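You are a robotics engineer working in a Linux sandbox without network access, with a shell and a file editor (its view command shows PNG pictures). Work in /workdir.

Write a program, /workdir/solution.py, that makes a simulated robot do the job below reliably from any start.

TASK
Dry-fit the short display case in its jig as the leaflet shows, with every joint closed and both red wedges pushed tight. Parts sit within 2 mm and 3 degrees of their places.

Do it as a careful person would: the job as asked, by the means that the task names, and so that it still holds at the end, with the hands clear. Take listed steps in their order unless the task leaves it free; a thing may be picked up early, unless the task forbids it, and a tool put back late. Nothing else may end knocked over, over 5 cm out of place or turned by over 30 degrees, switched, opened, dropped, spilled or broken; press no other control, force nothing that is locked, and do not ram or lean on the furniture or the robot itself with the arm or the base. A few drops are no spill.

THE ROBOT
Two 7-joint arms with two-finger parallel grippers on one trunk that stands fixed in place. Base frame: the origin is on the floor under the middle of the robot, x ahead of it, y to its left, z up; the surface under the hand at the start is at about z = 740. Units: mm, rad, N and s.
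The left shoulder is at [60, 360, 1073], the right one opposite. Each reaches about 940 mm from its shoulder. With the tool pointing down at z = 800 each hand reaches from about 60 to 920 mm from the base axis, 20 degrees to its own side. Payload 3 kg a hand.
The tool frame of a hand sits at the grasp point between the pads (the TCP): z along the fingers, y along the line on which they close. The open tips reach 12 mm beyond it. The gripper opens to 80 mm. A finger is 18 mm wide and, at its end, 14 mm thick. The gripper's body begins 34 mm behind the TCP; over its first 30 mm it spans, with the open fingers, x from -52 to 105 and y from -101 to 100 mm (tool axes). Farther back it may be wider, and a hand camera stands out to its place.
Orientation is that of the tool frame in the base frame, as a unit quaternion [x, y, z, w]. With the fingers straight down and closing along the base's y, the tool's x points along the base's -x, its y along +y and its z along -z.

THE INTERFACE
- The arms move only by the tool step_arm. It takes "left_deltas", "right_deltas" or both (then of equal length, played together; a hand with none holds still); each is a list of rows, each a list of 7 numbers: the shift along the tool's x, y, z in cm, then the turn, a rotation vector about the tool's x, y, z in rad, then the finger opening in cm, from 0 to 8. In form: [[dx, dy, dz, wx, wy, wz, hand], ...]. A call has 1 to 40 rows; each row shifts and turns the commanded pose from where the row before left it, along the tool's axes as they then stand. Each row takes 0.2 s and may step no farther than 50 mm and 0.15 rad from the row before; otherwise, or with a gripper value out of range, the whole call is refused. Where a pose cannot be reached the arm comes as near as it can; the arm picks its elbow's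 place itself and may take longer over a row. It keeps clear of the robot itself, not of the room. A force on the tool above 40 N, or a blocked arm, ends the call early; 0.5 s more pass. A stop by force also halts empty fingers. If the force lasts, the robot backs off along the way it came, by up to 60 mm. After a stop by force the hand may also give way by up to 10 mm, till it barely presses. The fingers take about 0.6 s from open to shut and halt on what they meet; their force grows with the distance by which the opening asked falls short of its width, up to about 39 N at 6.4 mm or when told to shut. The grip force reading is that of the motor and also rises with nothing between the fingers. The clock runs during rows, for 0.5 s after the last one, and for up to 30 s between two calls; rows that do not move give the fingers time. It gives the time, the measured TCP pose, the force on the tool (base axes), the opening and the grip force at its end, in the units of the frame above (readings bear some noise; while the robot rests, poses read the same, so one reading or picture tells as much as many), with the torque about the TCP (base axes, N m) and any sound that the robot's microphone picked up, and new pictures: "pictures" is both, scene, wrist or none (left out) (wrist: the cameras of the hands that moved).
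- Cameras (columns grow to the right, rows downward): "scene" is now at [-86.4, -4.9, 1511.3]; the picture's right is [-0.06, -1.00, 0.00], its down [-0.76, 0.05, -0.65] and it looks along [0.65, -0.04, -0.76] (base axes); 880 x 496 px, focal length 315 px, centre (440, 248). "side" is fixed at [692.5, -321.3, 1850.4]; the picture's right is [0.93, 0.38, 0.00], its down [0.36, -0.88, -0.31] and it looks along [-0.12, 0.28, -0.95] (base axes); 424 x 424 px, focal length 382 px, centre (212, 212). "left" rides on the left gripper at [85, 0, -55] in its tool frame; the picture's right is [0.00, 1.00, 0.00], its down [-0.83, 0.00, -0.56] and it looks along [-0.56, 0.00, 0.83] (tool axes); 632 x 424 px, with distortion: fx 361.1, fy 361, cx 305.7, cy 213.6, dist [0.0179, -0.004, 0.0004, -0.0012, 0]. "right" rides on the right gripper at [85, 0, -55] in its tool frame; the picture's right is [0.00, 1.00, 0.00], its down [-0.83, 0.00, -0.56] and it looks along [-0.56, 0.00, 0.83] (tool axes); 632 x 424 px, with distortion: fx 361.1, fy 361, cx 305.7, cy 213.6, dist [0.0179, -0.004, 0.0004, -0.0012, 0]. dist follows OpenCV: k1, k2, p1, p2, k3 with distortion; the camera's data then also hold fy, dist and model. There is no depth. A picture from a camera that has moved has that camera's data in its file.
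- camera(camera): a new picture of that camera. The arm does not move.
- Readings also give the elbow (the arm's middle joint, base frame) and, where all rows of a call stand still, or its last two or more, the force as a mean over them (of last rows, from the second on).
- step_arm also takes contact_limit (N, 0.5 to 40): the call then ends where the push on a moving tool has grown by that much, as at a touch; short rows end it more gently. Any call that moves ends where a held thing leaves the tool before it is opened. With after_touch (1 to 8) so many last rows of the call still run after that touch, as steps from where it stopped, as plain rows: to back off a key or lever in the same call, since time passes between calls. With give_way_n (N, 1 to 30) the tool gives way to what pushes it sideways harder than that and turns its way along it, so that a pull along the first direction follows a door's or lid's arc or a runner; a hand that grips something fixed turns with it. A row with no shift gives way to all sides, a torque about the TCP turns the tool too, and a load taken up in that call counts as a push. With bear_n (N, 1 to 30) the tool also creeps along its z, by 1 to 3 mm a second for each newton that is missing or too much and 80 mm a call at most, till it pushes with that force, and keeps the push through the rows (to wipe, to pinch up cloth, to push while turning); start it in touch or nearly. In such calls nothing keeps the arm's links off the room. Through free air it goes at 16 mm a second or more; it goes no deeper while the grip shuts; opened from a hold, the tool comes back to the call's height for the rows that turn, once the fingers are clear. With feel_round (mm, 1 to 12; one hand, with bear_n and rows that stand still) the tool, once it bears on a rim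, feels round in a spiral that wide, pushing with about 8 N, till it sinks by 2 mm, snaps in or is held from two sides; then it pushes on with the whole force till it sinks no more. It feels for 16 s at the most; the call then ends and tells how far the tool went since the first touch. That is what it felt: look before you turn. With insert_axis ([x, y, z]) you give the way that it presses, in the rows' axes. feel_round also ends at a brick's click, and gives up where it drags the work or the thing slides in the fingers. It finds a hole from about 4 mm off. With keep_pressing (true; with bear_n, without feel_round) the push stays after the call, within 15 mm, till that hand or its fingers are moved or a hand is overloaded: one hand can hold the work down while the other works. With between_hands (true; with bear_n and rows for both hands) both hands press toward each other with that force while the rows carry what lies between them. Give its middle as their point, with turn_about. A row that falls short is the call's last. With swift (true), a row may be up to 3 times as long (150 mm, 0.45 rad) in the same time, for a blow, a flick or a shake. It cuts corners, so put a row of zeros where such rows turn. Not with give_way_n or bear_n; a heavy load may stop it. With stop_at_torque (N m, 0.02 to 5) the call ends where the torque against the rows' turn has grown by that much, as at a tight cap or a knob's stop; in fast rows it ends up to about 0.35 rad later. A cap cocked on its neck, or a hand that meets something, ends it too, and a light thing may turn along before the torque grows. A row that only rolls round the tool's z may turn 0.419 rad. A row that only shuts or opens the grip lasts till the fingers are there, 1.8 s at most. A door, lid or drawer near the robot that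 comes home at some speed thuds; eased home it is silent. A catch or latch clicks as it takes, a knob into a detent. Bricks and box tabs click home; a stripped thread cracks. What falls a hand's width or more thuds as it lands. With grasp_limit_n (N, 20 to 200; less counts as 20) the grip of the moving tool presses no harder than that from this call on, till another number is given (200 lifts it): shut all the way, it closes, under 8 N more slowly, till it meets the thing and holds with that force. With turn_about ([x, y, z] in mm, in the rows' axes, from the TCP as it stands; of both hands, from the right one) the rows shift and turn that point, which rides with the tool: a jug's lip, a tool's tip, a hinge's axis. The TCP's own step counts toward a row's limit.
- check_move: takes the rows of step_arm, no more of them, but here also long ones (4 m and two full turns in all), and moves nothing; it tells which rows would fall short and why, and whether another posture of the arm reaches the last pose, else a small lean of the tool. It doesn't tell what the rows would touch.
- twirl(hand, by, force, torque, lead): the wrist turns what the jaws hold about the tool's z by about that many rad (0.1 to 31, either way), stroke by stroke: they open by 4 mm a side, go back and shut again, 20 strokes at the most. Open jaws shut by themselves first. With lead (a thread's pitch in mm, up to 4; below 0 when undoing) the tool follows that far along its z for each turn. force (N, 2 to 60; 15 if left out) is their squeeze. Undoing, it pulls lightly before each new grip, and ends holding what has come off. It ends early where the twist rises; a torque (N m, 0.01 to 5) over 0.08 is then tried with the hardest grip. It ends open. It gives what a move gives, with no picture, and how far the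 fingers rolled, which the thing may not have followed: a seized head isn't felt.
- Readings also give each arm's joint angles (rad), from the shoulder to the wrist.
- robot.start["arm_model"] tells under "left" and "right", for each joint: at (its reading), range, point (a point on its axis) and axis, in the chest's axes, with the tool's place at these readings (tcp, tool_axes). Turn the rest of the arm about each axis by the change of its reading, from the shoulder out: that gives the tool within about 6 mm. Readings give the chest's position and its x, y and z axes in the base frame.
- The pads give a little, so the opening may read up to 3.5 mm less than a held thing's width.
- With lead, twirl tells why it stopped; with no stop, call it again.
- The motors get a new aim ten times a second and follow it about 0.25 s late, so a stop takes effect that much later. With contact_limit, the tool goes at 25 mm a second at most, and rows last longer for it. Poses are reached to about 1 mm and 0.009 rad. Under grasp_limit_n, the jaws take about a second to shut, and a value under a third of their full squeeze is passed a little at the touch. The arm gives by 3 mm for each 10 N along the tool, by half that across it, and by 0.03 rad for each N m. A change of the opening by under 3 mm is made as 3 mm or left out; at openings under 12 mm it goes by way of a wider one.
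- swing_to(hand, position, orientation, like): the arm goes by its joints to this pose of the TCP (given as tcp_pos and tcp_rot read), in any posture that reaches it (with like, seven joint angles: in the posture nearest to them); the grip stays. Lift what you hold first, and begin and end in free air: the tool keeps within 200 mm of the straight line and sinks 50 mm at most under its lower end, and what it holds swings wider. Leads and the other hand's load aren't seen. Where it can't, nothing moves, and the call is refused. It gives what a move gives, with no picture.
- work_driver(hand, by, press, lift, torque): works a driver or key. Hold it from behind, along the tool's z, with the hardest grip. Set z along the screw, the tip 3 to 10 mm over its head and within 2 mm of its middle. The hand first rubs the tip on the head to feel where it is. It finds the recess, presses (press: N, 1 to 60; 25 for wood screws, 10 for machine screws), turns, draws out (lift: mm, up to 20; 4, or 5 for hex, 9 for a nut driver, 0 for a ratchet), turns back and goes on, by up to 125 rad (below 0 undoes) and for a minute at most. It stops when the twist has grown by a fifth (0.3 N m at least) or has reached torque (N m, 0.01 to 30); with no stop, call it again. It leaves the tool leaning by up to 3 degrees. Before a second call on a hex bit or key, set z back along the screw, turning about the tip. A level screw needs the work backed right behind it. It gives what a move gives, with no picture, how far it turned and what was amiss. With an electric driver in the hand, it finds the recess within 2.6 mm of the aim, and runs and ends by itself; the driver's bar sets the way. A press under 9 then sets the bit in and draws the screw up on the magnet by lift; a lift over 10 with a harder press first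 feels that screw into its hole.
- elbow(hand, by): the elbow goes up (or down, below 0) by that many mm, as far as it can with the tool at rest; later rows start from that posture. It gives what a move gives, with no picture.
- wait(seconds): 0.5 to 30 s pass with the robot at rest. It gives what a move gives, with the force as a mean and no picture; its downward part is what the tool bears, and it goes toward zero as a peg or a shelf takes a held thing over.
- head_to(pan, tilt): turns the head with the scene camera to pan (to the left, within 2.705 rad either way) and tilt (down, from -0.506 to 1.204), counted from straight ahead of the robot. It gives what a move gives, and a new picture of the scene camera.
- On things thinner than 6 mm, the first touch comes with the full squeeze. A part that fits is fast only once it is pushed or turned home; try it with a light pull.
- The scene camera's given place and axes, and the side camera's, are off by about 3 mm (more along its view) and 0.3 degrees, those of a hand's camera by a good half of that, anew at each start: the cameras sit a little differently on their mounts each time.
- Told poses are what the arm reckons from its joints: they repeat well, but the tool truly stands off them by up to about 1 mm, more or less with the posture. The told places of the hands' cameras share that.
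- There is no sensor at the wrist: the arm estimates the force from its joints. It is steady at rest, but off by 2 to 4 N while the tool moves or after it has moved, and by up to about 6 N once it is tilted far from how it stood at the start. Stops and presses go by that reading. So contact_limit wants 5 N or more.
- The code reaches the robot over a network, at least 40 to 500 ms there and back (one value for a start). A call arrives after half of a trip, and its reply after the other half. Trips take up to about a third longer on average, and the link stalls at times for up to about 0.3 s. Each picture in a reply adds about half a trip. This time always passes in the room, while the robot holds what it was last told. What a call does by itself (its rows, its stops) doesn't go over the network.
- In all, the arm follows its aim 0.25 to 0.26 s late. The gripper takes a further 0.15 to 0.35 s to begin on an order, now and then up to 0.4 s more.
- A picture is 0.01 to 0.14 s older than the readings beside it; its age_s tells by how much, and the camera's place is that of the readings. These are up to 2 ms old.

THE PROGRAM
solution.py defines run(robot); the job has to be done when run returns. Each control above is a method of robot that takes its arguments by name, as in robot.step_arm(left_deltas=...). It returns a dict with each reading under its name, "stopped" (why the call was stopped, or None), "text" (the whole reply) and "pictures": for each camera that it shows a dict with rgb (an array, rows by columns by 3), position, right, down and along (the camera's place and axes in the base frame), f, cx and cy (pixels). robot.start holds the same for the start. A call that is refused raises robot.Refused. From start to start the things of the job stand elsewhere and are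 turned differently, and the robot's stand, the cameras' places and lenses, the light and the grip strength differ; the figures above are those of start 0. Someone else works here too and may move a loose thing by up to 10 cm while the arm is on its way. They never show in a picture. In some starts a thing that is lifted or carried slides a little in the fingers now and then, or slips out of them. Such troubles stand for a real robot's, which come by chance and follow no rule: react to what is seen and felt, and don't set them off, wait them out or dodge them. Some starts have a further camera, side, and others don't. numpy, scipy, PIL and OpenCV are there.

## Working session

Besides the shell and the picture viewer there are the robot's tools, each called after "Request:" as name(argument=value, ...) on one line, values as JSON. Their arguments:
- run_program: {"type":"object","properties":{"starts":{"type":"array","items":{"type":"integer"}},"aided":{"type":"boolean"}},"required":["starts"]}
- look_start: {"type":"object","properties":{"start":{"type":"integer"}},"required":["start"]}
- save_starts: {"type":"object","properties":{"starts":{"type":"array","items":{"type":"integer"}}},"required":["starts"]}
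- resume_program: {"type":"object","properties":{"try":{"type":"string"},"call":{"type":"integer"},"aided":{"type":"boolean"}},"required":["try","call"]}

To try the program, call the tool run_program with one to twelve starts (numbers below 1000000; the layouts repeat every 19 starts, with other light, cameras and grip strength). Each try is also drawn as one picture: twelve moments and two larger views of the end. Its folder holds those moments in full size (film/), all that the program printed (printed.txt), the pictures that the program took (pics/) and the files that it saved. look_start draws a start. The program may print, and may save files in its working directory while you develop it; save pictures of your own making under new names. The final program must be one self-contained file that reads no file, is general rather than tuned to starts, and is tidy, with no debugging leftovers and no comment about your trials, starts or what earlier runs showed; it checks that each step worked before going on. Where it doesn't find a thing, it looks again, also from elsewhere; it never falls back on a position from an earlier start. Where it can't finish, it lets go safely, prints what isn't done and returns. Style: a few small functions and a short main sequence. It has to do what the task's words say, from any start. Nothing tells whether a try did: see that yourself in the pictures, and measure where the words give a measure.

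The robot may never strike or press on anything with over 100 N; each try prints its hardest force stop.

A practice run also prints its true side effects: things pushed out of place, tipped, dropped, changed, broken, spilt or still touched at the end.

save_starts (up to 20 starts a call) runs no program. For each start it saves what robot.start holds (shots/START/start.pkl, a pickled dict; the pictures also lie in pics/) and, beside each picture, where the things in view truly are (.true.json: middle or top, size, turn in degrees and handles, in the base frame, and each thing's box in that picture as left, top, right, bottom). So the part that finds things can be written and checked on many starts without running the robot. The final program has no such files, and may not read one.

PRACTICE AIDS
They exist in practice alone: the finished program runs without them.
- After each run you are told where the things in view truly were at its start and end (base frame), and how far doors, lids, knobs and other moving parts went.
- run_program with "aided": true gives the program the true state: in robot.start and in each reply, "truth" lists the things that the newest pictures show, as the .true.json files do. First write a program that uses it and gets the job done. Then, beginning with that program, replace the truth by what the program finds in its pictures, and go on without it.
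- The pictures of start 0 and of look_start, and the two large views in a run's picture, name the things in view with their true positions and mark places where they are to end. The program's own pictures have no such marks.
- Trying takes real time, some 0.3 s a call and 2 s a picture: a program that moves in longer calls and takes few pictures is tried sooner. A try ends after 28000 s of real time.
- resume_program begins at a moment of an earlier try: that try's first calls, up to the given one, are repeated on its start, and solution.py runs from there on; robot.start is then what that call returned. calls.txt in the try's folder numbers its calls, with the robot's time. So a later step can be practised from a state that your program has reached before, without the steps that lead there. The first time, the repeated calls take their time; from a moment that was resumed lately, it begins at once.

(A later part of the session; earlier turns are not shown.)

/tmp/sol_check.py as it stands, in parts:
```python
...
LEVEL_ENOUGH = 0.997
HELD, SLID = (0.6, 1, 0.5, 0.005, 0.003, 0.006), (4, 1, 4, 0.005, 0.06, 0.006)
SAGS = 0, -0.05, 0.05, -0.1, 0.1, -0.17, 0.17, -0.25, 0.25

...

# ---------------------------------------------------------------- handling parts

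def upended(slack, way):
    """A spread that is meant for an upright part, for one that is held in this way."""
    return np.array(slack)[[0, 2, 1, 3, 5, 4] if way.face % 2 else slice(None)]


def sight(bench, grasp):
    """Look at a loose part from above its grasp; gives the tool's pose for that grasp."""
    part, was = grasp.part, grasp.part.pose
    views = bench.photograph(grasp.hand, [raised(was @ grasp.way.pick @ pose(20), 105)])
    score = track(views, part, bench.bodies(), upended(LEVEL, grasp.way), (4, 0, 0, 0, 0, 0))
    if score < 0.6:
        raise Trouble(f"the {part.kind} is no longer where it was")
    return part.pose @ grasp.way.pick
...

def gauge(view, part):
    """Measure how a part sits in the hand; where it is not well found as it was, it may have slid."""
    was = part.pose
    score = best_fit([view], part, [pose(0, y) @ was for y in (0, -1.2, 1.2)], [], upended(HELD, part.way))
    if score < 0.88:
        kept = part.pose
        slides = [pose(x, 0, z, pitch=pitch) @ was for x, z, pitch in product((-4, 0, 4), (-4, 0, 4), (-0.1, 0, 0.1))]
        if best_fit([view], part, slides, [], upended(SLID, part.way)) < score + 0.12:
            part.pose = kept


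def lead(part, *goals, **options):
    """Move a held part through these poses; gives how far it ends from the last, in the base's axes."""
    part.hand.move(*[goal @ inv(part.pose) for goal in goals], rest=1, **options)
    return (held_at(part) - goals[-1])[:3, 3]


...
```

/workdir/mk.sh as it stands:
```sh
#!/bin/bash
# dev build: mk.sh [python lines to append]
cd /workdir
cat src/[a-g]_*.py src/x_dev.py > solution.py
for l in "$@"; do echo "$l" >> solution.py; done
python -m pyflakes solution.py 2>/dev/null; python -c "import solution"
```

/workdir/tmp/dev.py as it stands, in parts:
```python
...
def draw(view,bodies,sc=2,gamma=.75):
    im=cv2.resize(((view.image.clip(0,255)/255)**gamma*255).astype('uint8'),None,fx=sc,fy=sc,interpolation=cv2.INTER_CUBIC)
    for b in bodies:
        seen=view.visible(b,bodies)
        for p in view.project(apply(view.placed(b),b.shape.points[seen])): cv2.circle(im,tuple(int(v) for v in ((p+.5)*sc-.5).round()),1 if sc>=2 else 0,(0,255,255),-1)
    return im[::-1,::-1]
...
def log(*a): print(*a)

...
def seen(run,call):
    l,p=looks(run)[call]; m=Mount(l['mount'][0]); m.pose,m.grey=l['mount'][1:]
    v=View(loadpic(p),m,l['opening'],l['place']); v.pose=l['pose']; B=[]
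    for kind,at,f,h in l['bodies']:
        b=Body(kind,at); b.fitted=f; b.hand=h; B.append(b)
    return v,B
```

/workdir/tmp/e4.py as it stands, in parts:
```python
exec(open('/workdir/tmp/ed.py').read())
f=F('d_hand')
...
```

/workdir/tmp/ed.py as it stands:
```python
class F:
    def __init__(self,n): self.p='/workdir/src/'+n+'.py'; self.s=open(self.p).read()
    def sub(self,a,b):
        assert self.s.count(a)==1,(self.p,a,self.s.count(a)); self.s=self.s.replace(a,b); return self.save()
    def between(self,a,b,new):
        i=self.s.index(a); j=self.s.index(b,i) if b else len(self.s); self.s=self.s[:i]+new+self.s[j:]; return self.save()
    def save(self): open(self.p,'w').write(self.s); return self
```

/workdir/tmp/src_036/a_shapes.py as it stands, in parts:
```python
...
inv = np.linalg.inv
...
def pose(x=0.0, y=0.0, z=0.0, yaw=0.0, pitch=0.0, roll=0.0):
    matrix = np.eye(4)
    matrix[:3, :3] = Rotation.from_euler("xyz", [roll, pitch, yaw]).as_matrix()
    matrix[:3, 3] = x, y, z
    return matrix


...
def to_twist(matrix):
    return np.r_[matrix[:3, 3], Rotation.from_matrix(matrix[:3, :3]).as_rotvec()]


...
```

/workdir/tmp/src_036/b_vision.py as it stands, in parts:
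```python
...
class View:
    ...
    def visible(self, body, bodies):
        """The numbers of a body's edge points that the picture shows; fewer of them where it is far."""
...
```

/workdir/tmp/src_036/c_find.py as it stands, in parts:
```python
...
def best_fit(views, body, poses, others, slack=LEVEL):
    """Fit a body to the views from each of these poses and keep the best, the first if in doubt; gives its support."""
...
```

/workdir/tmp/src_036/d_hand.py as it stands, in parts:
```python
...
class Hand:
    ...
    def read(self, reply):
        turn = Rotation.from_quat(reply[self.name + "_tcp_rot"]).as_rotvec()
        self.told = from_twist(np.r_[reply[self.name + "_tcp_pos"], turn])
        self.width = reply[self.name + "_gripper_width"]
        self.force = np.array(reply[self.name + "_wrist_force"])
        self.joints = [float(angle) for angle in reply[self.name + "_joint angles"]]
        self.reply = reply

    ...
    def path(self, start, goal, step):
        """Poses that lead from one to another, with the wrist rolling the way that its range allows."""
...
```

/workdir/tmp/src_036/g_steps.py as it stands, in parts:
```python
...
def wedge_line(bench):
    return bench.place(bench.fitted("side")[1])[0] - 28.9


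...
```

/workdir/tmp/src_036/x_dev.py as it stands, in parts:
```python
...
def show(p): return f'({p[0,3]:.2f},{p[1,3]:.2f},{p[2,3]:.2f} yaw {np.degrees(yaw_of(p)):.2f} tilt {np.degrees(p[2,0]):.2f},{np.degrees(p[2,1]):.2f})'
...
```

```bash
cd /workdir && cat tmp/cases.py | head -40; cat tmp/dev.py | head -30
```

```text
import re
def first_survey(run):
    L=looks(run); T=open(f'runs/{run}/log.txt').read()
    c=list(L)[17]; later=[q for q in L if q>c]
    s=int(re.search(r'^c(\d+) sight',T,re.M)[1]); B=seen(run,s)[1]
    racks=[rack_under([b for b in B if b.kind==k]) for k in REVERSIBLE]
    mounts={}
    for q in later:
        mounts.setdefault(L[q][0]['hand'],L[q][0]['mount'])
    V=[]
    for q in [q for q in L if q<=c]:
        v=seen(run,q)[0]
        if L[q][0]['hand'] in mounts and mounts[L[q][0]['hand']][2] is not None: v.mount.pose,v.mount.grey=mounts[L[q][0]['hand']][1:]; V.append(v)
    return V,B,racks
def seeks(run):
    T=open(f'runs/{run}/log.txt').read(); L=looks(run)
    for c0,kind,x,y,c1,old in re.findall(r"^c(\d+) +seek (\w+) \[ *([-\d.]+) +([-\d.]+) *\].*?^c(\d+) +fallen \w+ (.*?)$",T,re.M|re.S):
        c0,c1=int(c0),int(c1)
        yield c0,c1,kind,np.array([float(x),float(y)]),old,[q for q in L if q<=c0][-12:],[q for q in L if c0<q<=c1]
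def show_evidence(study,e):
    im=cv2.pyrDown(study.view.image).clip(0,255).astype('uint8')
    a=np.dstack([e[...,0].clip(0)*255,np.hypot(e[...,1],e[...,2]).clip(0,1)*255,(-e[...,0]).clip(0)*160]).astype('uint8')
    return np.hstack([im[::-1,::-1],a[::-1,::-1]])
import sys,json,glob,pickle,time,numpy as np,cv2
from PIL import Image
np.set_printoptions(precision=2,suppress=True,linewidth=170)
import os
for f in ('a_shapes','b_vision','c_find','c_hunt','d_hand','e_plan'):
    if os.path.exists(f'/workdir/src/{f}.py'): exec(compile(open(f'/workdir/src/{f}.py').read(),f,'exec'))
def loadpic(f):
    c=json.load(open(f.replace('.png','.json')))
    for k in ('position','right','down','along','dist'):
        if k in c: c[k]=np.array(c[k],float)
    c['rgb']=np.asarray(Image.open(f).convert('RGB')); return c
KIND={'grooved cherry side':('side',0),'cherry end piece':('end',-90),'red wedge':('wedge',0),'walnut back board':('board',90),'short maple divider':('divider',90)}
def truth(s):
    T=json.load(open(f'/workdir/shots/{s%19}/pics/000_scene.true.json'))['things']
    return [Body(KIND[t['name']][0],pose(*t['centre'][:2],t['foot_top_z'][0],np.radians(t['yaw']+KIND[t['name']][1]))) for t in T]
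OFF={'left':np.array([.1,.6,-.65]),'right':np.array([0,1.05,.6])}
def oldview(f,m,opening):
    c=loadpic(f); n=m.told.copy(); n[:3,3]=85,0,-55
    return View(c,m,opening,(camera_pose(c)@inv(n))[:3,3]-OFF['left' if 'left' in f else 'right'])
def loadviews(run,s,n=9):
    d=pickle.load(open(f'/workdir/shots/{s}/start.pkl','rb')); out={}
    for h in('left','right'):
        T=from_twist(np.r_[d[h+'_tcp_pos'],Rotation.from_quat(d[h+'_tcp_rot']).as_rotvec()])
        m=Mount(inv(T)@camera_pose(d['pictures'][h]))
        out[h]=[oldview(f,m,80.1) for f in sorted(glob.glob(f'{run}/pics/*_{h}.png'))[1:1+n]]
    return out
def draw(view,bodies,sc=2,gamma=.75):
    im=cv2.resize(((view.image.clip(0,255)/255)**gamma*255).astype('uint8'),None,fx=sc,fy=sc,interpolation=cv2.INTER_CUBIC)
    for b in bodies:
        seen=view.visible(b,bodies)
```

```bash
cd /workdir && sed -n 30,70p tmp/dev.py | cut -c1-200; cat > tmp/gg.py <<'EOF'
exec(open('/workdir/tmp/dev.py').read())
def tw(m): return '[' + ' '.join(f'{v:.1f}' for v in to_twist(m) * [1, 1, 1, 57.3, 57.3, 57.3]) + ']'
HELD, SLID = np.array((0.6, 1, 0.5, 0.005, 0.003, 0.006)), np.array((4, 1, 4, 0.005, 0.06, 0.006))
cases=[l.split() for l in open('tmp/slid.txt')]
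cases=[(c[0],int(c[1][1:]),float(c[3])) for c in cases if float(c[3])<0.8 and c[0].startswith(sys.argv[1])]
tiles=[]
for run,call,old in cases:
    view,B=seen(run,call)
    part=[b for b in B if b.hand][0]; was=part.pose
    up=abs(was[2,2])>.6
    s0=best_fit([view],part,[pose(0,y)@was for y in (0,-1.2,1.2)],[],HELD)
    t=time.time()
    slides=[pose(x,0,z,pitch=p)@was for x,z,p in product((0,-4,4,-8,8),(0,-4,4,-8,8,-12,12),(0,-.1,.1,-.2,.2,-.3,.3,-.45,.45))]
    s1=best_fit([view],part,slides,[],SLID if up else SLID[[0,2,1,3,5,4]])
    print(run,call,part.kind,up,'old',old,round(s0,2),'wide',round(s1,2),tw(part.pose@inv(was)),len(view.visible(part,[part])),round(time.time()-t,1),flush=True)
    tiles.append(cv2.resize(draw(view,[part],1),(474,318)))
while len(tiles)%4: tiles.append(tiles[0]*0)
Image.fromarray(np.vstack([np.hstack(tiles[i:i+4]) for i in range(0,len(tiles),4)])).save('tmp/a.png')
EOF
python tmp/gg.py 036
```

```text
        seen=view.visible(b,bodies)
        for p in view.project(apply(view.placed(b),b.shape.points[seen])): cv2.circle(im,tuple(int(v) for v in ((p+.5)*sc-.5).round()),1 if sc>=2 else 0,(0,255,255),-1)
    return im[::-1,::-1]
def sheet(ims,cols,out='/workdir/tmp/a.png'):
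    ims=list(ims)
    while len(ims)%cols: ims.append(np.zeros_like(ims[0]))
    Image.fromarray(np.vstack([np.hstack(ims[i:i+cols]) for i in range(0,len(ims),cols)])).save(out)
STARTS=[1,2,3,5,6,7,9,12,14,15,16,17]
def survey_views(s,n=6):
    V=loadviews(f'/workdir/runs/006_start{s}',s,n)
    for h in V: V[h][0].mount.grey=np.median(np.concatenate([v.image[v.free][::7] for v in V[h][:6]]),0)
    return V
def show(p): return f'({p[0,3]:.2f},{p[1,3]:.2f},{p[2,3]:.2f} yaw {np.degrees(yaw_of(p)):.2f} tilt {np.degrees(p[2,0]):.2f},{np.degrees(p[2,1]):.2f})'
def state(run,k):
    S=pickle.load(open(f'/workdir/runs/{run}/state{k}.pkl','rb')); M={}
    for n,h in zip(('left','right'),S['hands']):
        M[n]=Mount(h['mt']); M[n].pose=h['mp']; M[n].grey=h['grey']
    B=[Body('jig',S['jig']),Body('leaflet',S['leaflet'])]
    for kind,at,f in S['parts']: B.append(Body(kind,at)); B[-1].fitted=f
    return M,B
def pics(run): return sorted(f for f in glob.glob(f'/workdir/runs/{run}/pics/*.png') if 'left' in f or 'right' in f)
def viewof(f,M,opening=80): return oldview(f,M['left' if 'left' in f else 'right'],opening)
def tw(m): return '[' + ' '.join(f'{v:.2f}' for v in to_twist(m) * [1, 1, 1, 57.3, 57.3, 57.3]) + ']'
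def log(*a): print(*a)

@lru_cache(None)
def looks(run):
    L=pickle.load(open(f'/workdir/runs/{run}/looks.pkl','rb'))
    P=sorted((f for f in pics(run) if not os.path.basename(f).startswith('000')),key=lambda f:int(os.path.basename(f).split('_')[0]))
    assert len(P)==len(L) and all(l['hand'] in p for l,p in zip(L,P)),(len(P),len(L))
    return {l['call']:(l,p) for l,p in zip(L,P)}
def seen(run,call):
    l,p=looks(run)[call]; m=Mount(l['mount'][0]); m.pose,m.grey=l['mount'][1:]
    v=View(loadpic(p),m,l['opening'],l['place']); v.pose=l['pose']; B=[]
    for kind,at,f,h in l['bodies']:
        b=Body(kind,at); b.fitted=f; b.hand=h; B.append(b)
    return v,B
036_start100 434 wedge True old 0.63 0.41 wide 0.62 [-2.3 -0.1 4.2 0.0 0.7 0.4] 119 5.7
036_start100 447 wedge True old 0.77 0.77 wide 0.78 [0.1 1.1 -0.5 -0.0 -0.5 0.2] 122 6.1
036_start100 451 wedge True old 0.41 0.24 wide 1.0 [8.0 -0.7 -6.1 -0.4 -30.9 0.2] 113 6.2
036_start100 456 wedge True old 0.38 0.38 wide 1.0 [4.3 -0.6 -9.4 -0.5 -24.0 0.2] 113 6.2
036_start95 453 wedge True old 0.76 0.62 wide 0.76 [-2.7 1.2 2.8 -0.0 4.9 0.2] 130 6.0
036_start96 294 wedge True old 0.57 0.57 wide 0.62 [-1.8 1.3 5.2 0.0 0.2 0.1] 195 6.9
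036_start96 298 wedge True old 0.61 0.61 wide 0.66 [-0.5 1.3 -0.9 0.1 0.7 0.3] 191 7.3
036_start96 327 wedge True old 0.67 0.67 wide 0.71 [1.8 1.1 -0.6 -0.2 -2.2 0.2] 98 5.4
036_start96 333 wedge True old 0.5 0.28 wide 0.99 [3.5 -0.3 0.7 -0.1 -25.9 0.2] 87 5.4
036_start96 339 wedge True old 0.58 0.42 wide 0.97 [2.1 -0.2 -3.1 0.3 -19.6 0.3] 87 5.4
036_start96 550 divider True old 0.78 0.78 wide 1.0 [4.6 0.6 -1.2 -0.0 -13.5 0.1] 146 6.0
036_start97 332 wedge True old 0.57 0.44 wide 0.56 [-0.8 -1.5 -2.3 -0.1 12.2 0.2] 142 5.2
036_start97 345 wedge True old 0.68 0.54 wide 0.76 [-3.1 -0.1 6.1 -0.0 -0.3 -0.2] 135 6.1
036_start99 325 wedge True old 0.65 0.65 wide 0.67 [-0.2 1.2 -1.0 -0.1 -1.0 0.2] 129 5.9
036_start99 329 wedge True old 0.39 0.15 wide 0.97 [6.4 -1.0 -6.0 -0.2 -27.8 0.3] 112 6.1
036_start99 335 wedge True old 0.48 0.36 wide 0.96 [3.5 -0.6 -8.3 0.2 -21.5 0.4] 113 6.1
```

View /workdir/tmp/a.png

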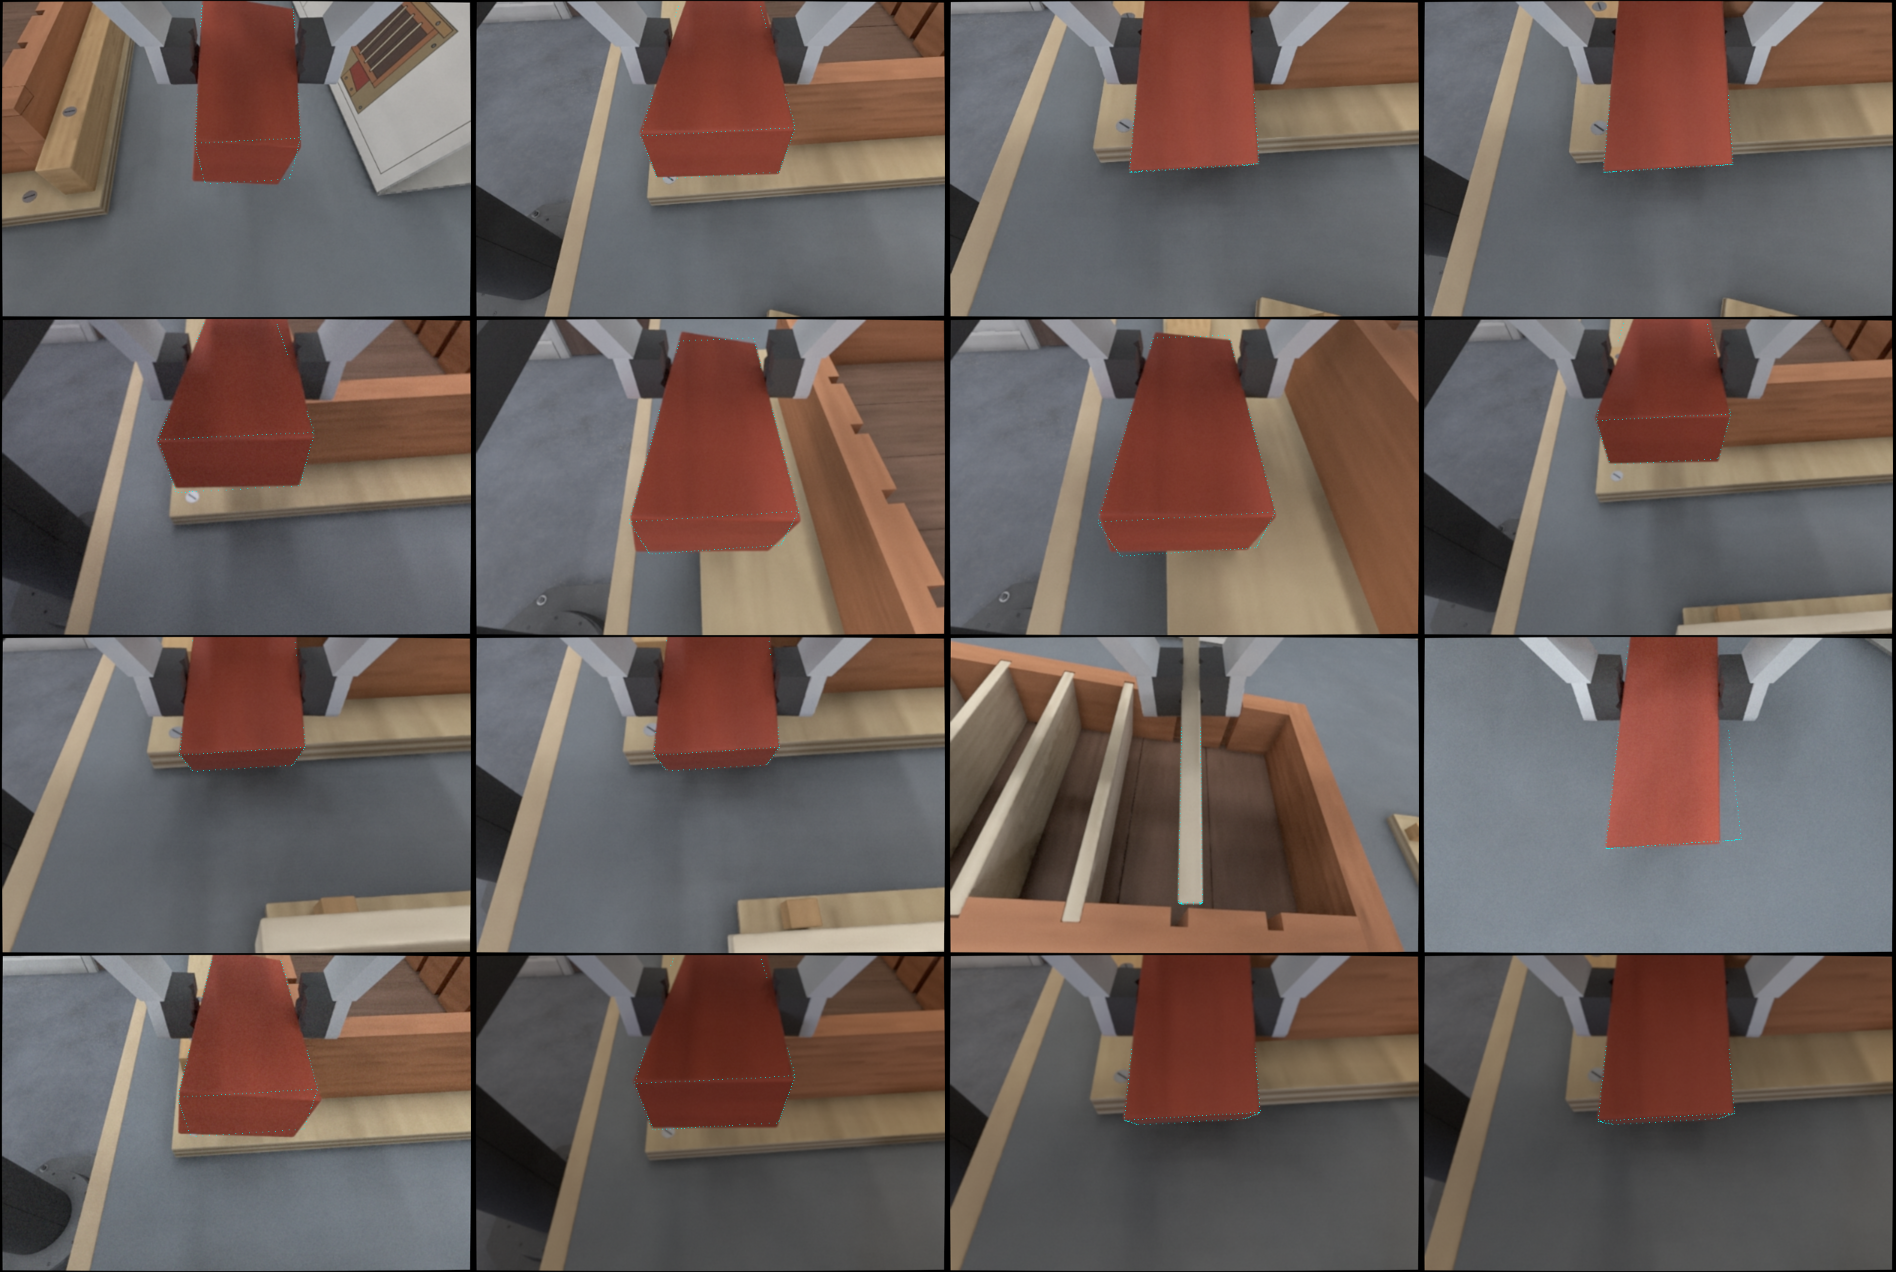

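```bash
cd /workdir && awk '{n=substr($1,2)+0} n>=438 && n<=480' runs/036_start100/log.txt | grep -v "^c[0-9]* anchor" | cut -c1-170
```

```text
c440 sight wedge right 43 (f0 x-0 z23 p0 t0 o55 yaw -84) (782.23,-120.63,740.24 yaw 85.85 tilt -0.01,0.00) 1.0 moved [-1.12 -0.13 0.24 0.00 0.01 -0.55]
c444   gripped 36.6 [-0.8 -0.7  0.4] [0.29 0.29 -0.56 0.23 0.26 0.00]
c447   gauge 0.77 [0.05 1.11 -0.12 -0.01 0.01 0.20] (-0.15,3.90,23.44 yaw 176.19 tilt 0.25,-0.01)
c447   slid? 0.77 [0.05 1.11 -0.12 -0.01 0.01 0.20]
c448   STOP stopped in row 13 (right hand): the force on the tool changed by as much as was asked; the commanded pose now  [0.1 0.7 0.2] [ 491.8 -115.3  781.8]
c448   lead False [-0.19  0.35  2.  ] -0.01 0.08 -0.12] [0.1 0.7 0.2]
c449   STOP stopped in row 5 (right hand): the force on the tool changed by as much as was asked; the commanded pose now l [-0.6  0.1  0.7] [ 491.9 -115.6  781.4]
c449   lead False [-0.09 -0.01  8.1 ] -0.02 -0.08 -0.12] [-0.6  0.1  0.7]
c449   set down high 5.6
c450   lead True [-0.38  0.26 -0.6 ] -0.01 0.08 -0.12] [-0.8  0.2 -0.4]
c451   gauge 0.24 [0.13 -0.03 0.14 -0.00 -0.01 -0.00] (-0.05,3.88,27.08 yaw 176.19 tilt 0.26,-0.01)
c451   slid? 0.41 [4.47 -0.29 4.21 -0.13 -7.20 0.05]
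c452   lead True [-0.39  0.37 -0.48] -0.00 -0.09 0.23] [ 0.   1.2 -2.3]
c453   lead True [-0.19 -0.24 -0.1 ] 0.01 0.06 0.15] [-1.3 -0.8 -0.7]
c454   lead True [-0.09 -0.43  2.02] 0.00 -0.10 0.15] [-2.5 -1.7  3.1]
c454   set down high -2.98
c455   lead True [-0.39  0.17 -0.2 ] 0.00 -0.10 0.15] [ 0.8  0.  -1.1]
c456   gauge 0.38 [1.04 -0.23 0.49 -0.03 -0.07 0.04] (2.31,3.45,28.44 yaw 176.30 tilt 7.50,-0.33)
c456   slid? 0.38 [1.04 -0.23 0.49 -0.03 -0.07 0.04]
c457   lead True [-0.07 -0.32  0.42] 0.15 0.13 0.04] [ 0.  -0.1  1.2]
c458   lead True [-0.18 -1.11  2.52] 0.16 0.13 -0.12] [-0.7 -4.2  6.1]
c462   measured wedge (-101.37,-169.82,-0.26 yaw -90.65 tilt -0.05,0.39) 0.97
c466   STOP stopped in row 22 (right hand): the force on the tool changed by as much as was asked; the commanded pose now  [-1.9 -3.3 -0.7] [492.4 -76.2 774.9]
c466   push wedge 1 False -169.82 -> -82.33 of -74 [-1.9 -3.3 -0.7] right
c468   measured wedge (-100.42,-84.01,-0.52 yaw -90.00 tilt 0.07,0.42) 0.94
c468 == 12 the dividers t = 1213.8
c470 sight divider right 4 (f0 x0 z34 p0 t0 o14 yaw -17) (566.22,-223.61,748.99 yaw -16.64 tilt 0.02,-0.02) 1.0 moved [0.78 0.17 0.09 -0.01 -0.02 -0.03]
c474   gripped 5.1 [-0.2  0.3  0.9] [-0.17 -0.26 0.09 -0.26 -0.06 0.05]
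c477   gauge 1.0 [-0.13 0.16 -0.05 0.04 0.01 -0.02] (0.09,0.13,33.86 yaw -0.02 tilt 0.07,0.04)
c479   lead True [ 0.01  0.   -0.82] -0.17 0.11 -0.24] [-0.5  1.8 -1.2]
c480   lead True [0.21 0.4  2.18] -0.17 0.11 -0.24] [1.1 0.5 2.7]
```

```bash
cd /workdir && cat > tmp/gg2.py <<'EOF'
exec(open('/workdir/tmp/dev.py').read())
import re
def tw(m): return '[' + ' '.join(f'{v:.1f}' for v in to_twist(m) * [1, 1, 1, 57.3, 57.3, 57.3]) + ']'
HELD = np.array((0.6, 1, 0.5, 0.005, 0.003, 0.006))
for run in sorted(os.path.basename(r) for r in glob.glob('runs/036_start*')):
    T=open(f'runs/{run}/log.txt').read()
    for c,desc in re.findall(r'^c(\d+) sight wedge (.*?\))',T,re.M):
        m=re.search(r'^c(\d+) +gauge',T[T.index(f'c{c} sight'):],re.M)
        call=int(m[1])
        if call-int(c)>12: continue
        view,B=seen(run,call)
        part=[b for b in B if b.hand][0]; was=part.pose
        s0=best_fit([view],part,[pose(0,y)@was for y in (0,-1.2,1.2)],[],HELD)
        s1=best_fit([view],part,[pose(0,y,0,yaw)@was for yaw in (0,-.035,.035,-.07,.07) for y in (0,-1.2,1.2)],[],np.array((0.6,1,.5,.03,.003,.04)))
        print(run[4:],call,desc,round(s0,2),'->',round(s1,2),tw(inv(was)@part.pose),flush=True)
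EOF
python tmp/gg2.py
```

```text
start100 405 right 16 (f0 x-0 z23 p0 t0 o48 yaw -68) 1.0 -> 1.0 [0.1 -0.3 0.1 0.3 0.0 -0.0]
start100 434 right 35 (f0 x-0 z25 p0 t-12 o51 yaw 68) 0.41 -> 0.45 [-0.5 -0.0 -0.2 0.4 -0.0 -2.5]
start100 447 right 43 (f0 x-0 z23 p0 t0 o55 yaw -84) 0.77 -> 1.0 [-0.0 0.1 0.0 -0.0 0.0 -2.5]
start101 314 right 18 (f0 x-0 z23 p0 t0 o48 yaw -177) 1.0 -> 1.0 [0.2 -0.2 -0.5 0.1 0.1 0.0]
start101 409 left 15 (f0 x-0 z23 p0 t0 o48 yaw 22) 0.98 -> 0.99 [0.4 0.2 -0.6 0.2 -0.1 0.4]
start102 301 right 10 (f0 x-0 z23 p0 t0 o48 yaw -42) 1.0 -> 1.0 [0.0 -0.2 -0.5 0.2 0.1 -0.1]
start102 330 right 21 (f0 x-0 z23 p0 t0 o48 yaw -155) 1.0 -> 0.99 [-0.2 -0.2 -0.5 0.2 0.1 0.1]
start103 315 right 9 (f0 x-0 z23 p0 t0 o48 yaw 47) 1.0 -> 1.0 [-0.8 -0.4 -0.2 0.0 0.1 -0.3]
start103 344 right 12 (f0 x-0 z23 p0 t0 o48 yaw 151) 0.98 -> 0.98 [-0.4 -0.5 -0.0 -0.1 0.0 0.1]
start92 314 right 8 (f0 x-0 z23 p0 t0 o48 yaw -9) 0.98 -> 0.99 [-0.3 -0.3 -0.0 0.0 0.1 -0.0]
start92 343 right 8 (f0 x-0 z23 p0 t0 o48 yaw -22) 1.0 -> 1.0 [-0.4 -0.2 -0.2 0.3 0.0 0.1]
start93 369 right 9 (f0 x-0 z23 p0 t0 o48 yaw 95) 0.99 -> 0.99 [-0.8 -0.0 -0.9 0.1 0.1 0.4]
start93 398 right 19 (f0 x18 z23 p0 t0 o48 yaw 70) 0.85 -> 0.92 [-0.4 -0.2 -0.1 -0.3 0.0 0.2]
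start94 306 right 17 (f0 x-0 z23 p0 t0 o48 yaw 178) 1.0 -> 1.0 [-0.6 -0.4 0.0 0.2 0.1 -0.2]
start94 335 right 20 (f0 x-0 z23 p0 t0 o48 yaw -100) 1.0 -> 1.0 [-0.5 -0.5 -0.0 0.1 0.1 0.1]
start95 424 right 10 (f0 x-0 z23 p0 t0 o48 yaw -27) 0.95 -> 0.97 [-0.5 -0.3 -0.1 0.3 0.0 -0.1]
start95 453 right 42 (f0 x-0 z23 p0 t0 o55 yaw -91) 0.62 -> 0.86 [-1.8 0.3 0.1 0.2 -0.1 -2.8]
start96 294 right 54 (f0 x-18 z25 p0 t12 o51 yaw -85) 0.57 -> 0.57 [0.0 -0.2 -0.9 -1.1 0.0 -0.2]
start96 327 right 55 (f0 x18 z29 p0 t0 o55 yaw -80) 0.67 -> 0.9 [0.7 0.4 -0.4 -0.0 0.0 -3.0]
start96 398 right 7 (f0 x-0 z23 p0 t0 o48 yaw 85) 0.99 -> 0.99 [-0.8 -0.8 -0.8 0.2 0.1 -0.1]
start97 303 right 11 (f0 x-0 z23 p0 t0 o48 yaw -61) 1.0 -> 1.0 [-0.2 0.3 -0.4 -0.0 0.1 0.1]
start97 332 right 168 (f0 x-18 z23 p36 t6 o67 yaw 152) 0.44 -> 0.75 [-0.1 -0.3 -0.2 0.0 0.0 -2.2]
start97 345 right 33 (f0 x-0 z23 p0 t12 o52 yaw 121) 0.54 -> 0.57 [0.6 1.9 -0.1 -0.4 0.0 0.3]
start98 529 right 9 (f0 x-0 z23 p0 t0 o48 yaw 110) 0.99 -> 0.99 [-0.8 -0.3 -0.8 -0.3 0.1 0.3]
start98 558 right 41 (f0 x-0 z23 p0 t0 o55 yaw -166) 0.94 -> 0.98 [1.5 -0.4 -0.3 -0.2 0.1 1.3]
start99 296 right 10 (f0 x-0 z23 p0 t0 o48 yaw 76) 0.83 -> 0.93 [-0.2 -0.3 -0.5 -0.7 0.0 0.4]
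start99 325 right 63 (f0 x-0 z23 p0 t0 o65 yaw -90) 0.65 -> 1.0 [-0.3 0.6 -0.4 -0.1 0.1 -3.6]
```

```bash
cd /workdir && cat > tmp/gg3.py <<'EOF'
exec(open('/workdir/tmp/dev.py').read())
def tw(m): return '[' + ' '.join(f'{v:.1f}' for v in to_twist(m) * [1, 1, 1, 57.3, 57.3, 57.3]) + ']'
HELD, TWISTED, SLID = (0.6, 1, 0.5, 0.005, 0.003, 0.006), (1, 1.5, 1, 0.05, 0.01, 0.04), (4, 1, 4, 0.005, 0.06, 0.006)
MOVES = (
    (([0], [0, -1.2, 1.2]), HELD),
    (([-4, 0, 4], [0], [-4, 0, 4], [0], [-0.1, 0, 0.1]), SLID),
    (([0], [0, -1.5, 1.5], [0], [0, -0.05, 0.05], [0], [0, -0.1, 0.1, -0.2, 0.2]), TWISTED),
    (([-6, 0, 6], [0], [-9, -3, 3, 9], [0], [0, -0.2, 0.2, -0.35, 0.35, -0.5, 0.5]), SLID),
)
cases=[l.split() for l in open('tmp/slid.txt')]
cases=[(c[0],int(c[1][1:]),float(c[3])) for c in cases if float(c[3])<0.88]
for run,call,old in cases[int(sys.argv[1])::2]:
    view,B=seen(run,call)
    part=[b for b in B if b.hand][0]; was=part.pose
    up=abs(was[2,2])>.6; out=[]; best=-1
    for i,(ch,slack) in enumerate(MOVES):
        s=best_fit([view],part,[pose(*m)@was for m in product(*ch)],[],np.array(slack)[slice(None) if up else [0,2,1,3,5,4]])
        out.append(f'{s:.2f}')
        if s>best+.12: best,kept,w=s,part.pose,i
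        if best>=.88: break
    print(run.replace('_start',':'),call,part.kind[:3],'' if up else 'lying',*out,'|',w,tw(kept@inv(was)) if w else '',flush=True)
EOF
(python tmp/gg3.py 0 > tmp/o0.txt & python tmp/gg3.py 1 > tmp/o1.txt; wait); sort -k3,3 -k1,1 tmp/o0.txt tmp/o1.txt
```

```text
033:71 272 boa  0.61 0.86 0.57 0.79 | 1 [-0.5 -0.3 4.4 0.0 -7.8 -0.0]
033:71 95 boa  0.86 0.97 0.89 0.97 | 0 
033:72 179 boa  0.80 0.89 0.79 0.79 | 0 
033:72 332 boa  0.83 0.90 0.86 0.74 | 0 
033:74 97 boa  0.81 0.92 0.79 0.82 | 0 
033:75 277 boa  0.59 0.73 0.62 1.00 | 3 [-0.5 0.1 5.5 -0.0 -17.8 0.0]
033:77 296 boa  0.85 0.93 0.88 0.91 | 0 
033:78 126 boa  0.86 0.93 0.89 1.00 | 3 [11.4 -0.0 -8.4 0.0 -14.3 -0.0]
035:88 134 boa  0.86 0.98 0.91 1.00 | 3 [-0.7 0.0 0.7 0.0 -2.1 -0.0]
035:88 255 boa  0.86 0.96 0.93 0.95 | 0 
036:101 177 boa  0.86 0.95 0.86 0.86 | 0 
036:94 228 boa  0.52 0.82 0.60 0.98 | 3 [0.4 -0.3 4.4 0.0 -13.9 -0.0]
033:69 570 div  0.87 0.93 0.89 1.00 | 3 [2.2 0.1 1.3 0.0 -17.4 0.0]
036:96 550 div  0.78 0.82 0.75 0.84 | 0 
036:96 555 div  0.58 0.81 0.76 0.93 | 3 [4.1 0.7 0.9 0.0 -12.6 0.1]
036:96 562 div  0.84 0.96 0.79 0.96 | 0 
036:99 431 div  0.82 0.94 0.85 0.91 | 0 
035:85 626 end  0.87 0.88 0.95 0.92 | 0 
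036:97 247 end  0.85 0.94 0.85 0.91 | 0 
033:70 325 sid  0.83 0.90 0.88 0.90 | 0 
033:71 465 wed  0.53 0.69 0.99 | 2 [-0.7 0.1 2.0 -5.5 -0.5 -0.1]
033:77 462 wed  0.63 0.67 0.77 0.66 | 2 [1.5 -2.7 -0.5 -11.8 0.2 -0.2]
033:77 466 wed  0.75 0.84 0.98 | 2 [-0.2 0.4 -0.7 -5.0 0.6 0.3]
033:77 495 wed  0.64 0.71 0.98 | 2 [1.1 0.0 0.9 0.0 0.2 2.9]
033:77 500 wed  0.58 0.62 0.63 0.90 | 3 [2.3 -0.3 1.5 -0.5 -18.3 0.1]
033:78 488 wed  0.48 0.74 0.98 | 2 [-1.6 -1.7 2.2 -12.5 0.1 -4.4]
033:78 501 wed  0.42 0.53 0.89 | 2 [-0.3 -0.7 3.2 -12.4 -1.0 -0.9]
033:78 505 wed  0.61 0.61 0.99 | 2 [-0.9 0.3 -0.0 -7.8 0.4 -0.0]
033:78 509 wed  0.50 0.61 0.98 | 2 [-0.6 -1.4 -1.8 -8.0 0.2 -0.6]
035:80 506 wed  0.73 0.71 1.00 | 2 [2.6 -0.2 -0.2 -0.0 -0.5 3.6]
035:80 510 wed  0.32 0.50 0.44 1.00 | 3 [7.9 -1.3 -6.6 -0.2 -30.5 0.3]
035:81 509 wed  0.56 0.69 0.96 | 2 [-0.2 -0.5 1.6 -6.0 -0.7 0.1]
035:81 522 wed  0.43 0.72 0.93 | 2 [-2.3 -0.6 0.1 0.3 -0.4 3.4]
035:81 527 wed  0.65 0.80 0.76 0.74 | 1 [0.2 -0.0 1.8 0.0 -0.2 0.2]
035:81 532 wed  0.67 0.79 0.79 0.74 | 1 [0.2 -0.1 1.7 0.0 -0.2 0.1]
035:81 537 wed  0.69 0.80 0.82 0.77 | 2 [0.3 -0.3 1.4 -0.4 -0.5 0.4]
035:81 539 wed  0.76 0.82 0.83 0.84 | 0 
035:89 615 wed  0.53 0.67 0.99 | 2 [-0.1 1.0 1.5 4.9 -0.7 -1.1]
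035:89 645 wed  0.60 0.73 0.98 | 2 [-0.6 0.9 1.4 4.3 -0.8 -0.7]
035:90 413 wed  0.58 0.72 1.00 | 2 [-0.4 -0.2 1.7 -5.0 -0.1 -0.0]
036:100 434 wed  0.41 0.63 0.96 | 2 [-0.4 -1.2 2.3 -10.7 -0.9 0.8]
036:100 447 wed  0.77 0.79 1.00 | 2 [0.1 -0.1 -0.1 -0.0 -0.2 2.5]
036:100 451 wed  0.24 0.41 0.37 1.00 | 3 [8.3 -0.7 -6.3 -0.3 -31.3 0.3]
036:100 456 wed  0.38 0.48 0.47 1.00 | 3 [4.3 -0.5 -9.4 -0.4 -24.1 0.3]
036:95 453 wed  0.62 0.76 1.00 | 2 [-1.9 -0.1 0.1 0.3 0.0 2.9]
036:96 294 wed  0.57 0.56 0.74 0.59 | 2 [0.7 -1.7 0.1 -12.1 0.3 -0.2]
036:96 298 wed  0.61 0.68 0.96 | 2 [-0.7 -0.2 -0.9 -7.0 0.8 0.4]
036:96 327 wed  0.67 0.73 1.00 | 2 [1.0 0.5 0.9 0.3 -0.6 3.2]
036:96 333 wed  0.28 0.50 0.35 0.98 | 3 [3.7 -0.3 0.4 0.1 -26.3 0.3]
036:96 339 wed  0.42 0.58 0.53 0.98 | 3 [2.4 -0.2 -3.4 -0.0 -19.5 0.2]
036:97 332 wed  0.44 0.57 0.99 | 2 [-0.2 -1.4 0.3 -11.0 0.2 -3.9]
036:97 345 wed  0.54 0.68 0.89 | 2 [1.0 -0.7 1.7 -13.7 -0.7 -1.1]
036:99 325 wed  0.65 0.67 1.00 | 2 [-0.2 -0.5 0.4 0.1 -0.4 3.5]
036:99 329 wed  0.15 0.39 0.29 0.91 | 3 [6.1 -1.0 -5.7 -0.5 -27.3 0.2]
036:99 335 wed  0.36 0.48 0.43 0.96 | 3 [3.0 -0.7 -7.8 -0.2 -20.6 0.3]
```

```bash
cd /workdir && python - <<'EOF'
exec(open('tmp/ed.py').read())
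f=F('f_bench')
f.sub('''HELD, SLID = (0.6, 1, 0.5, 0.005, 0.003, 0.006), (4, 1, 4, 0.005, 0.06, 0.006)
''','')
f.between('def gauge(view, part):','def lead(','''def gauge(view, part):
    """Measure how a part sits in the hand; a less likely move is believed only where it fits much better."""
    was, kept, best = part.pose, part.pose, -1
    for choices, slack in MOVES_IN_HAND:
        score = best_fit([view], part, [pose(*move) @ was for move in product(*choices)], [], upended(slack, part.way))
        log("  gauge", round(score, 2), tw(part.pose @ inv(was)), show(part.pose))
        if score > best + 0.12:
            kept, best = part.pose, score
        if score > 0.88:
            break
    part.pose = kept


''')
f.sub('''# ---------------------------------------------------------------- handling parts

''','''# ---------------------------------------------------------------- handling parts

# A held part may sit as gripped, or have slid, twisted or swung: the choices of x, y, z, yaw, pitch and roll
# from which to fit it, and its spread round them.
HELD, SLID, TWISTED = (0.6, 1, 0.5, 0.005, 0.003, 0.006), (4, 1, 4, 0.005, 0.06, 0.006), (1, 1.5, 1, 0.05, 0.01, 0.04)
MOVES_IN_HAND = (
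    (([0], [0, -1.2, 1.2]), HELD),
    (([-4, 0, 4], [0], [-4, 0, 4], [0], [-0.1, 0, 0.1]), SLID),
    (([0], [0, -1.5, 1.5], [0], [0, -0.05, 0.05], [0], [0, -0.1, 0.1, -0.2, 0.2]), TWISTED),
    (([-6, 0, 6], [0], [-9, -3, 3, 9], [0], [0, -0.2, 0.2, -0.35, 0.35, -0.5, 0.5]), SLID),
)


''')
EOF
grep -n "HELD\|SLID" src/*.py | cut -c1-120; python tidy.py /tmp/sol_check.py; grep -n "def lay_wedge" -A8 src/g_steps.py
```

```text
src/f_bench.py:224:HELD, SLID, TWISTED = (0.6, 1, 0.5, 0.005, 0.003, 0.006), (4, 1, 4, 0.005, 0.06, 0.006), (1, 1.5, 1, 
src/f_bench.py:226:    (([0], [0, -1.2, 1.2]), HELD),
src/f_bench.py:227:    (([-4, 0, 4], [0], [-4, 0, 4], [0], [-0.1, 0, 0.1]), SLID),
src/f_bench.py:229:    (([-6, 0, 6], [0], [-9, -3, 3, 9], [0], [0, -0.2, 0.2, -0.35, 0.35, -0.5, 0.5]), SLID),
long push 26
unused def run
1917 lines
188:def lay_wedge(bench):
189-    """The first wedge is laid between the blocks, a finger's room from the case; the second beyond the case's end."""
190-    start = bench.at(*((wedge_line(bench) - 1.5, -176) if bench.fitted("wedge") else (-136, 20)), 0, -QUARTER)
191-    part = fetch(bench, "wedge", start)
192-    set_down(part, start)
193-    let_go(bench, part)
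194-
195-
196-def seat_wedge(bench, wedge, force=20):
```

```bash
cd /workdir && python - <<'EOF'
exec(open('tmp/ed.py').read())
F('g_steps').sub('(wedge_line(bench) - 1.5, -176)','(wedge_line(bench) - 3, -176)')
EOF
./mk.sh "DROPS=dict(side=.15,end=.15,board=.15,wedge=.15,divider=.18); DECAY=.4; TRIES=6" && cp -r src tmp/src_037
```

```text
(no output)
```

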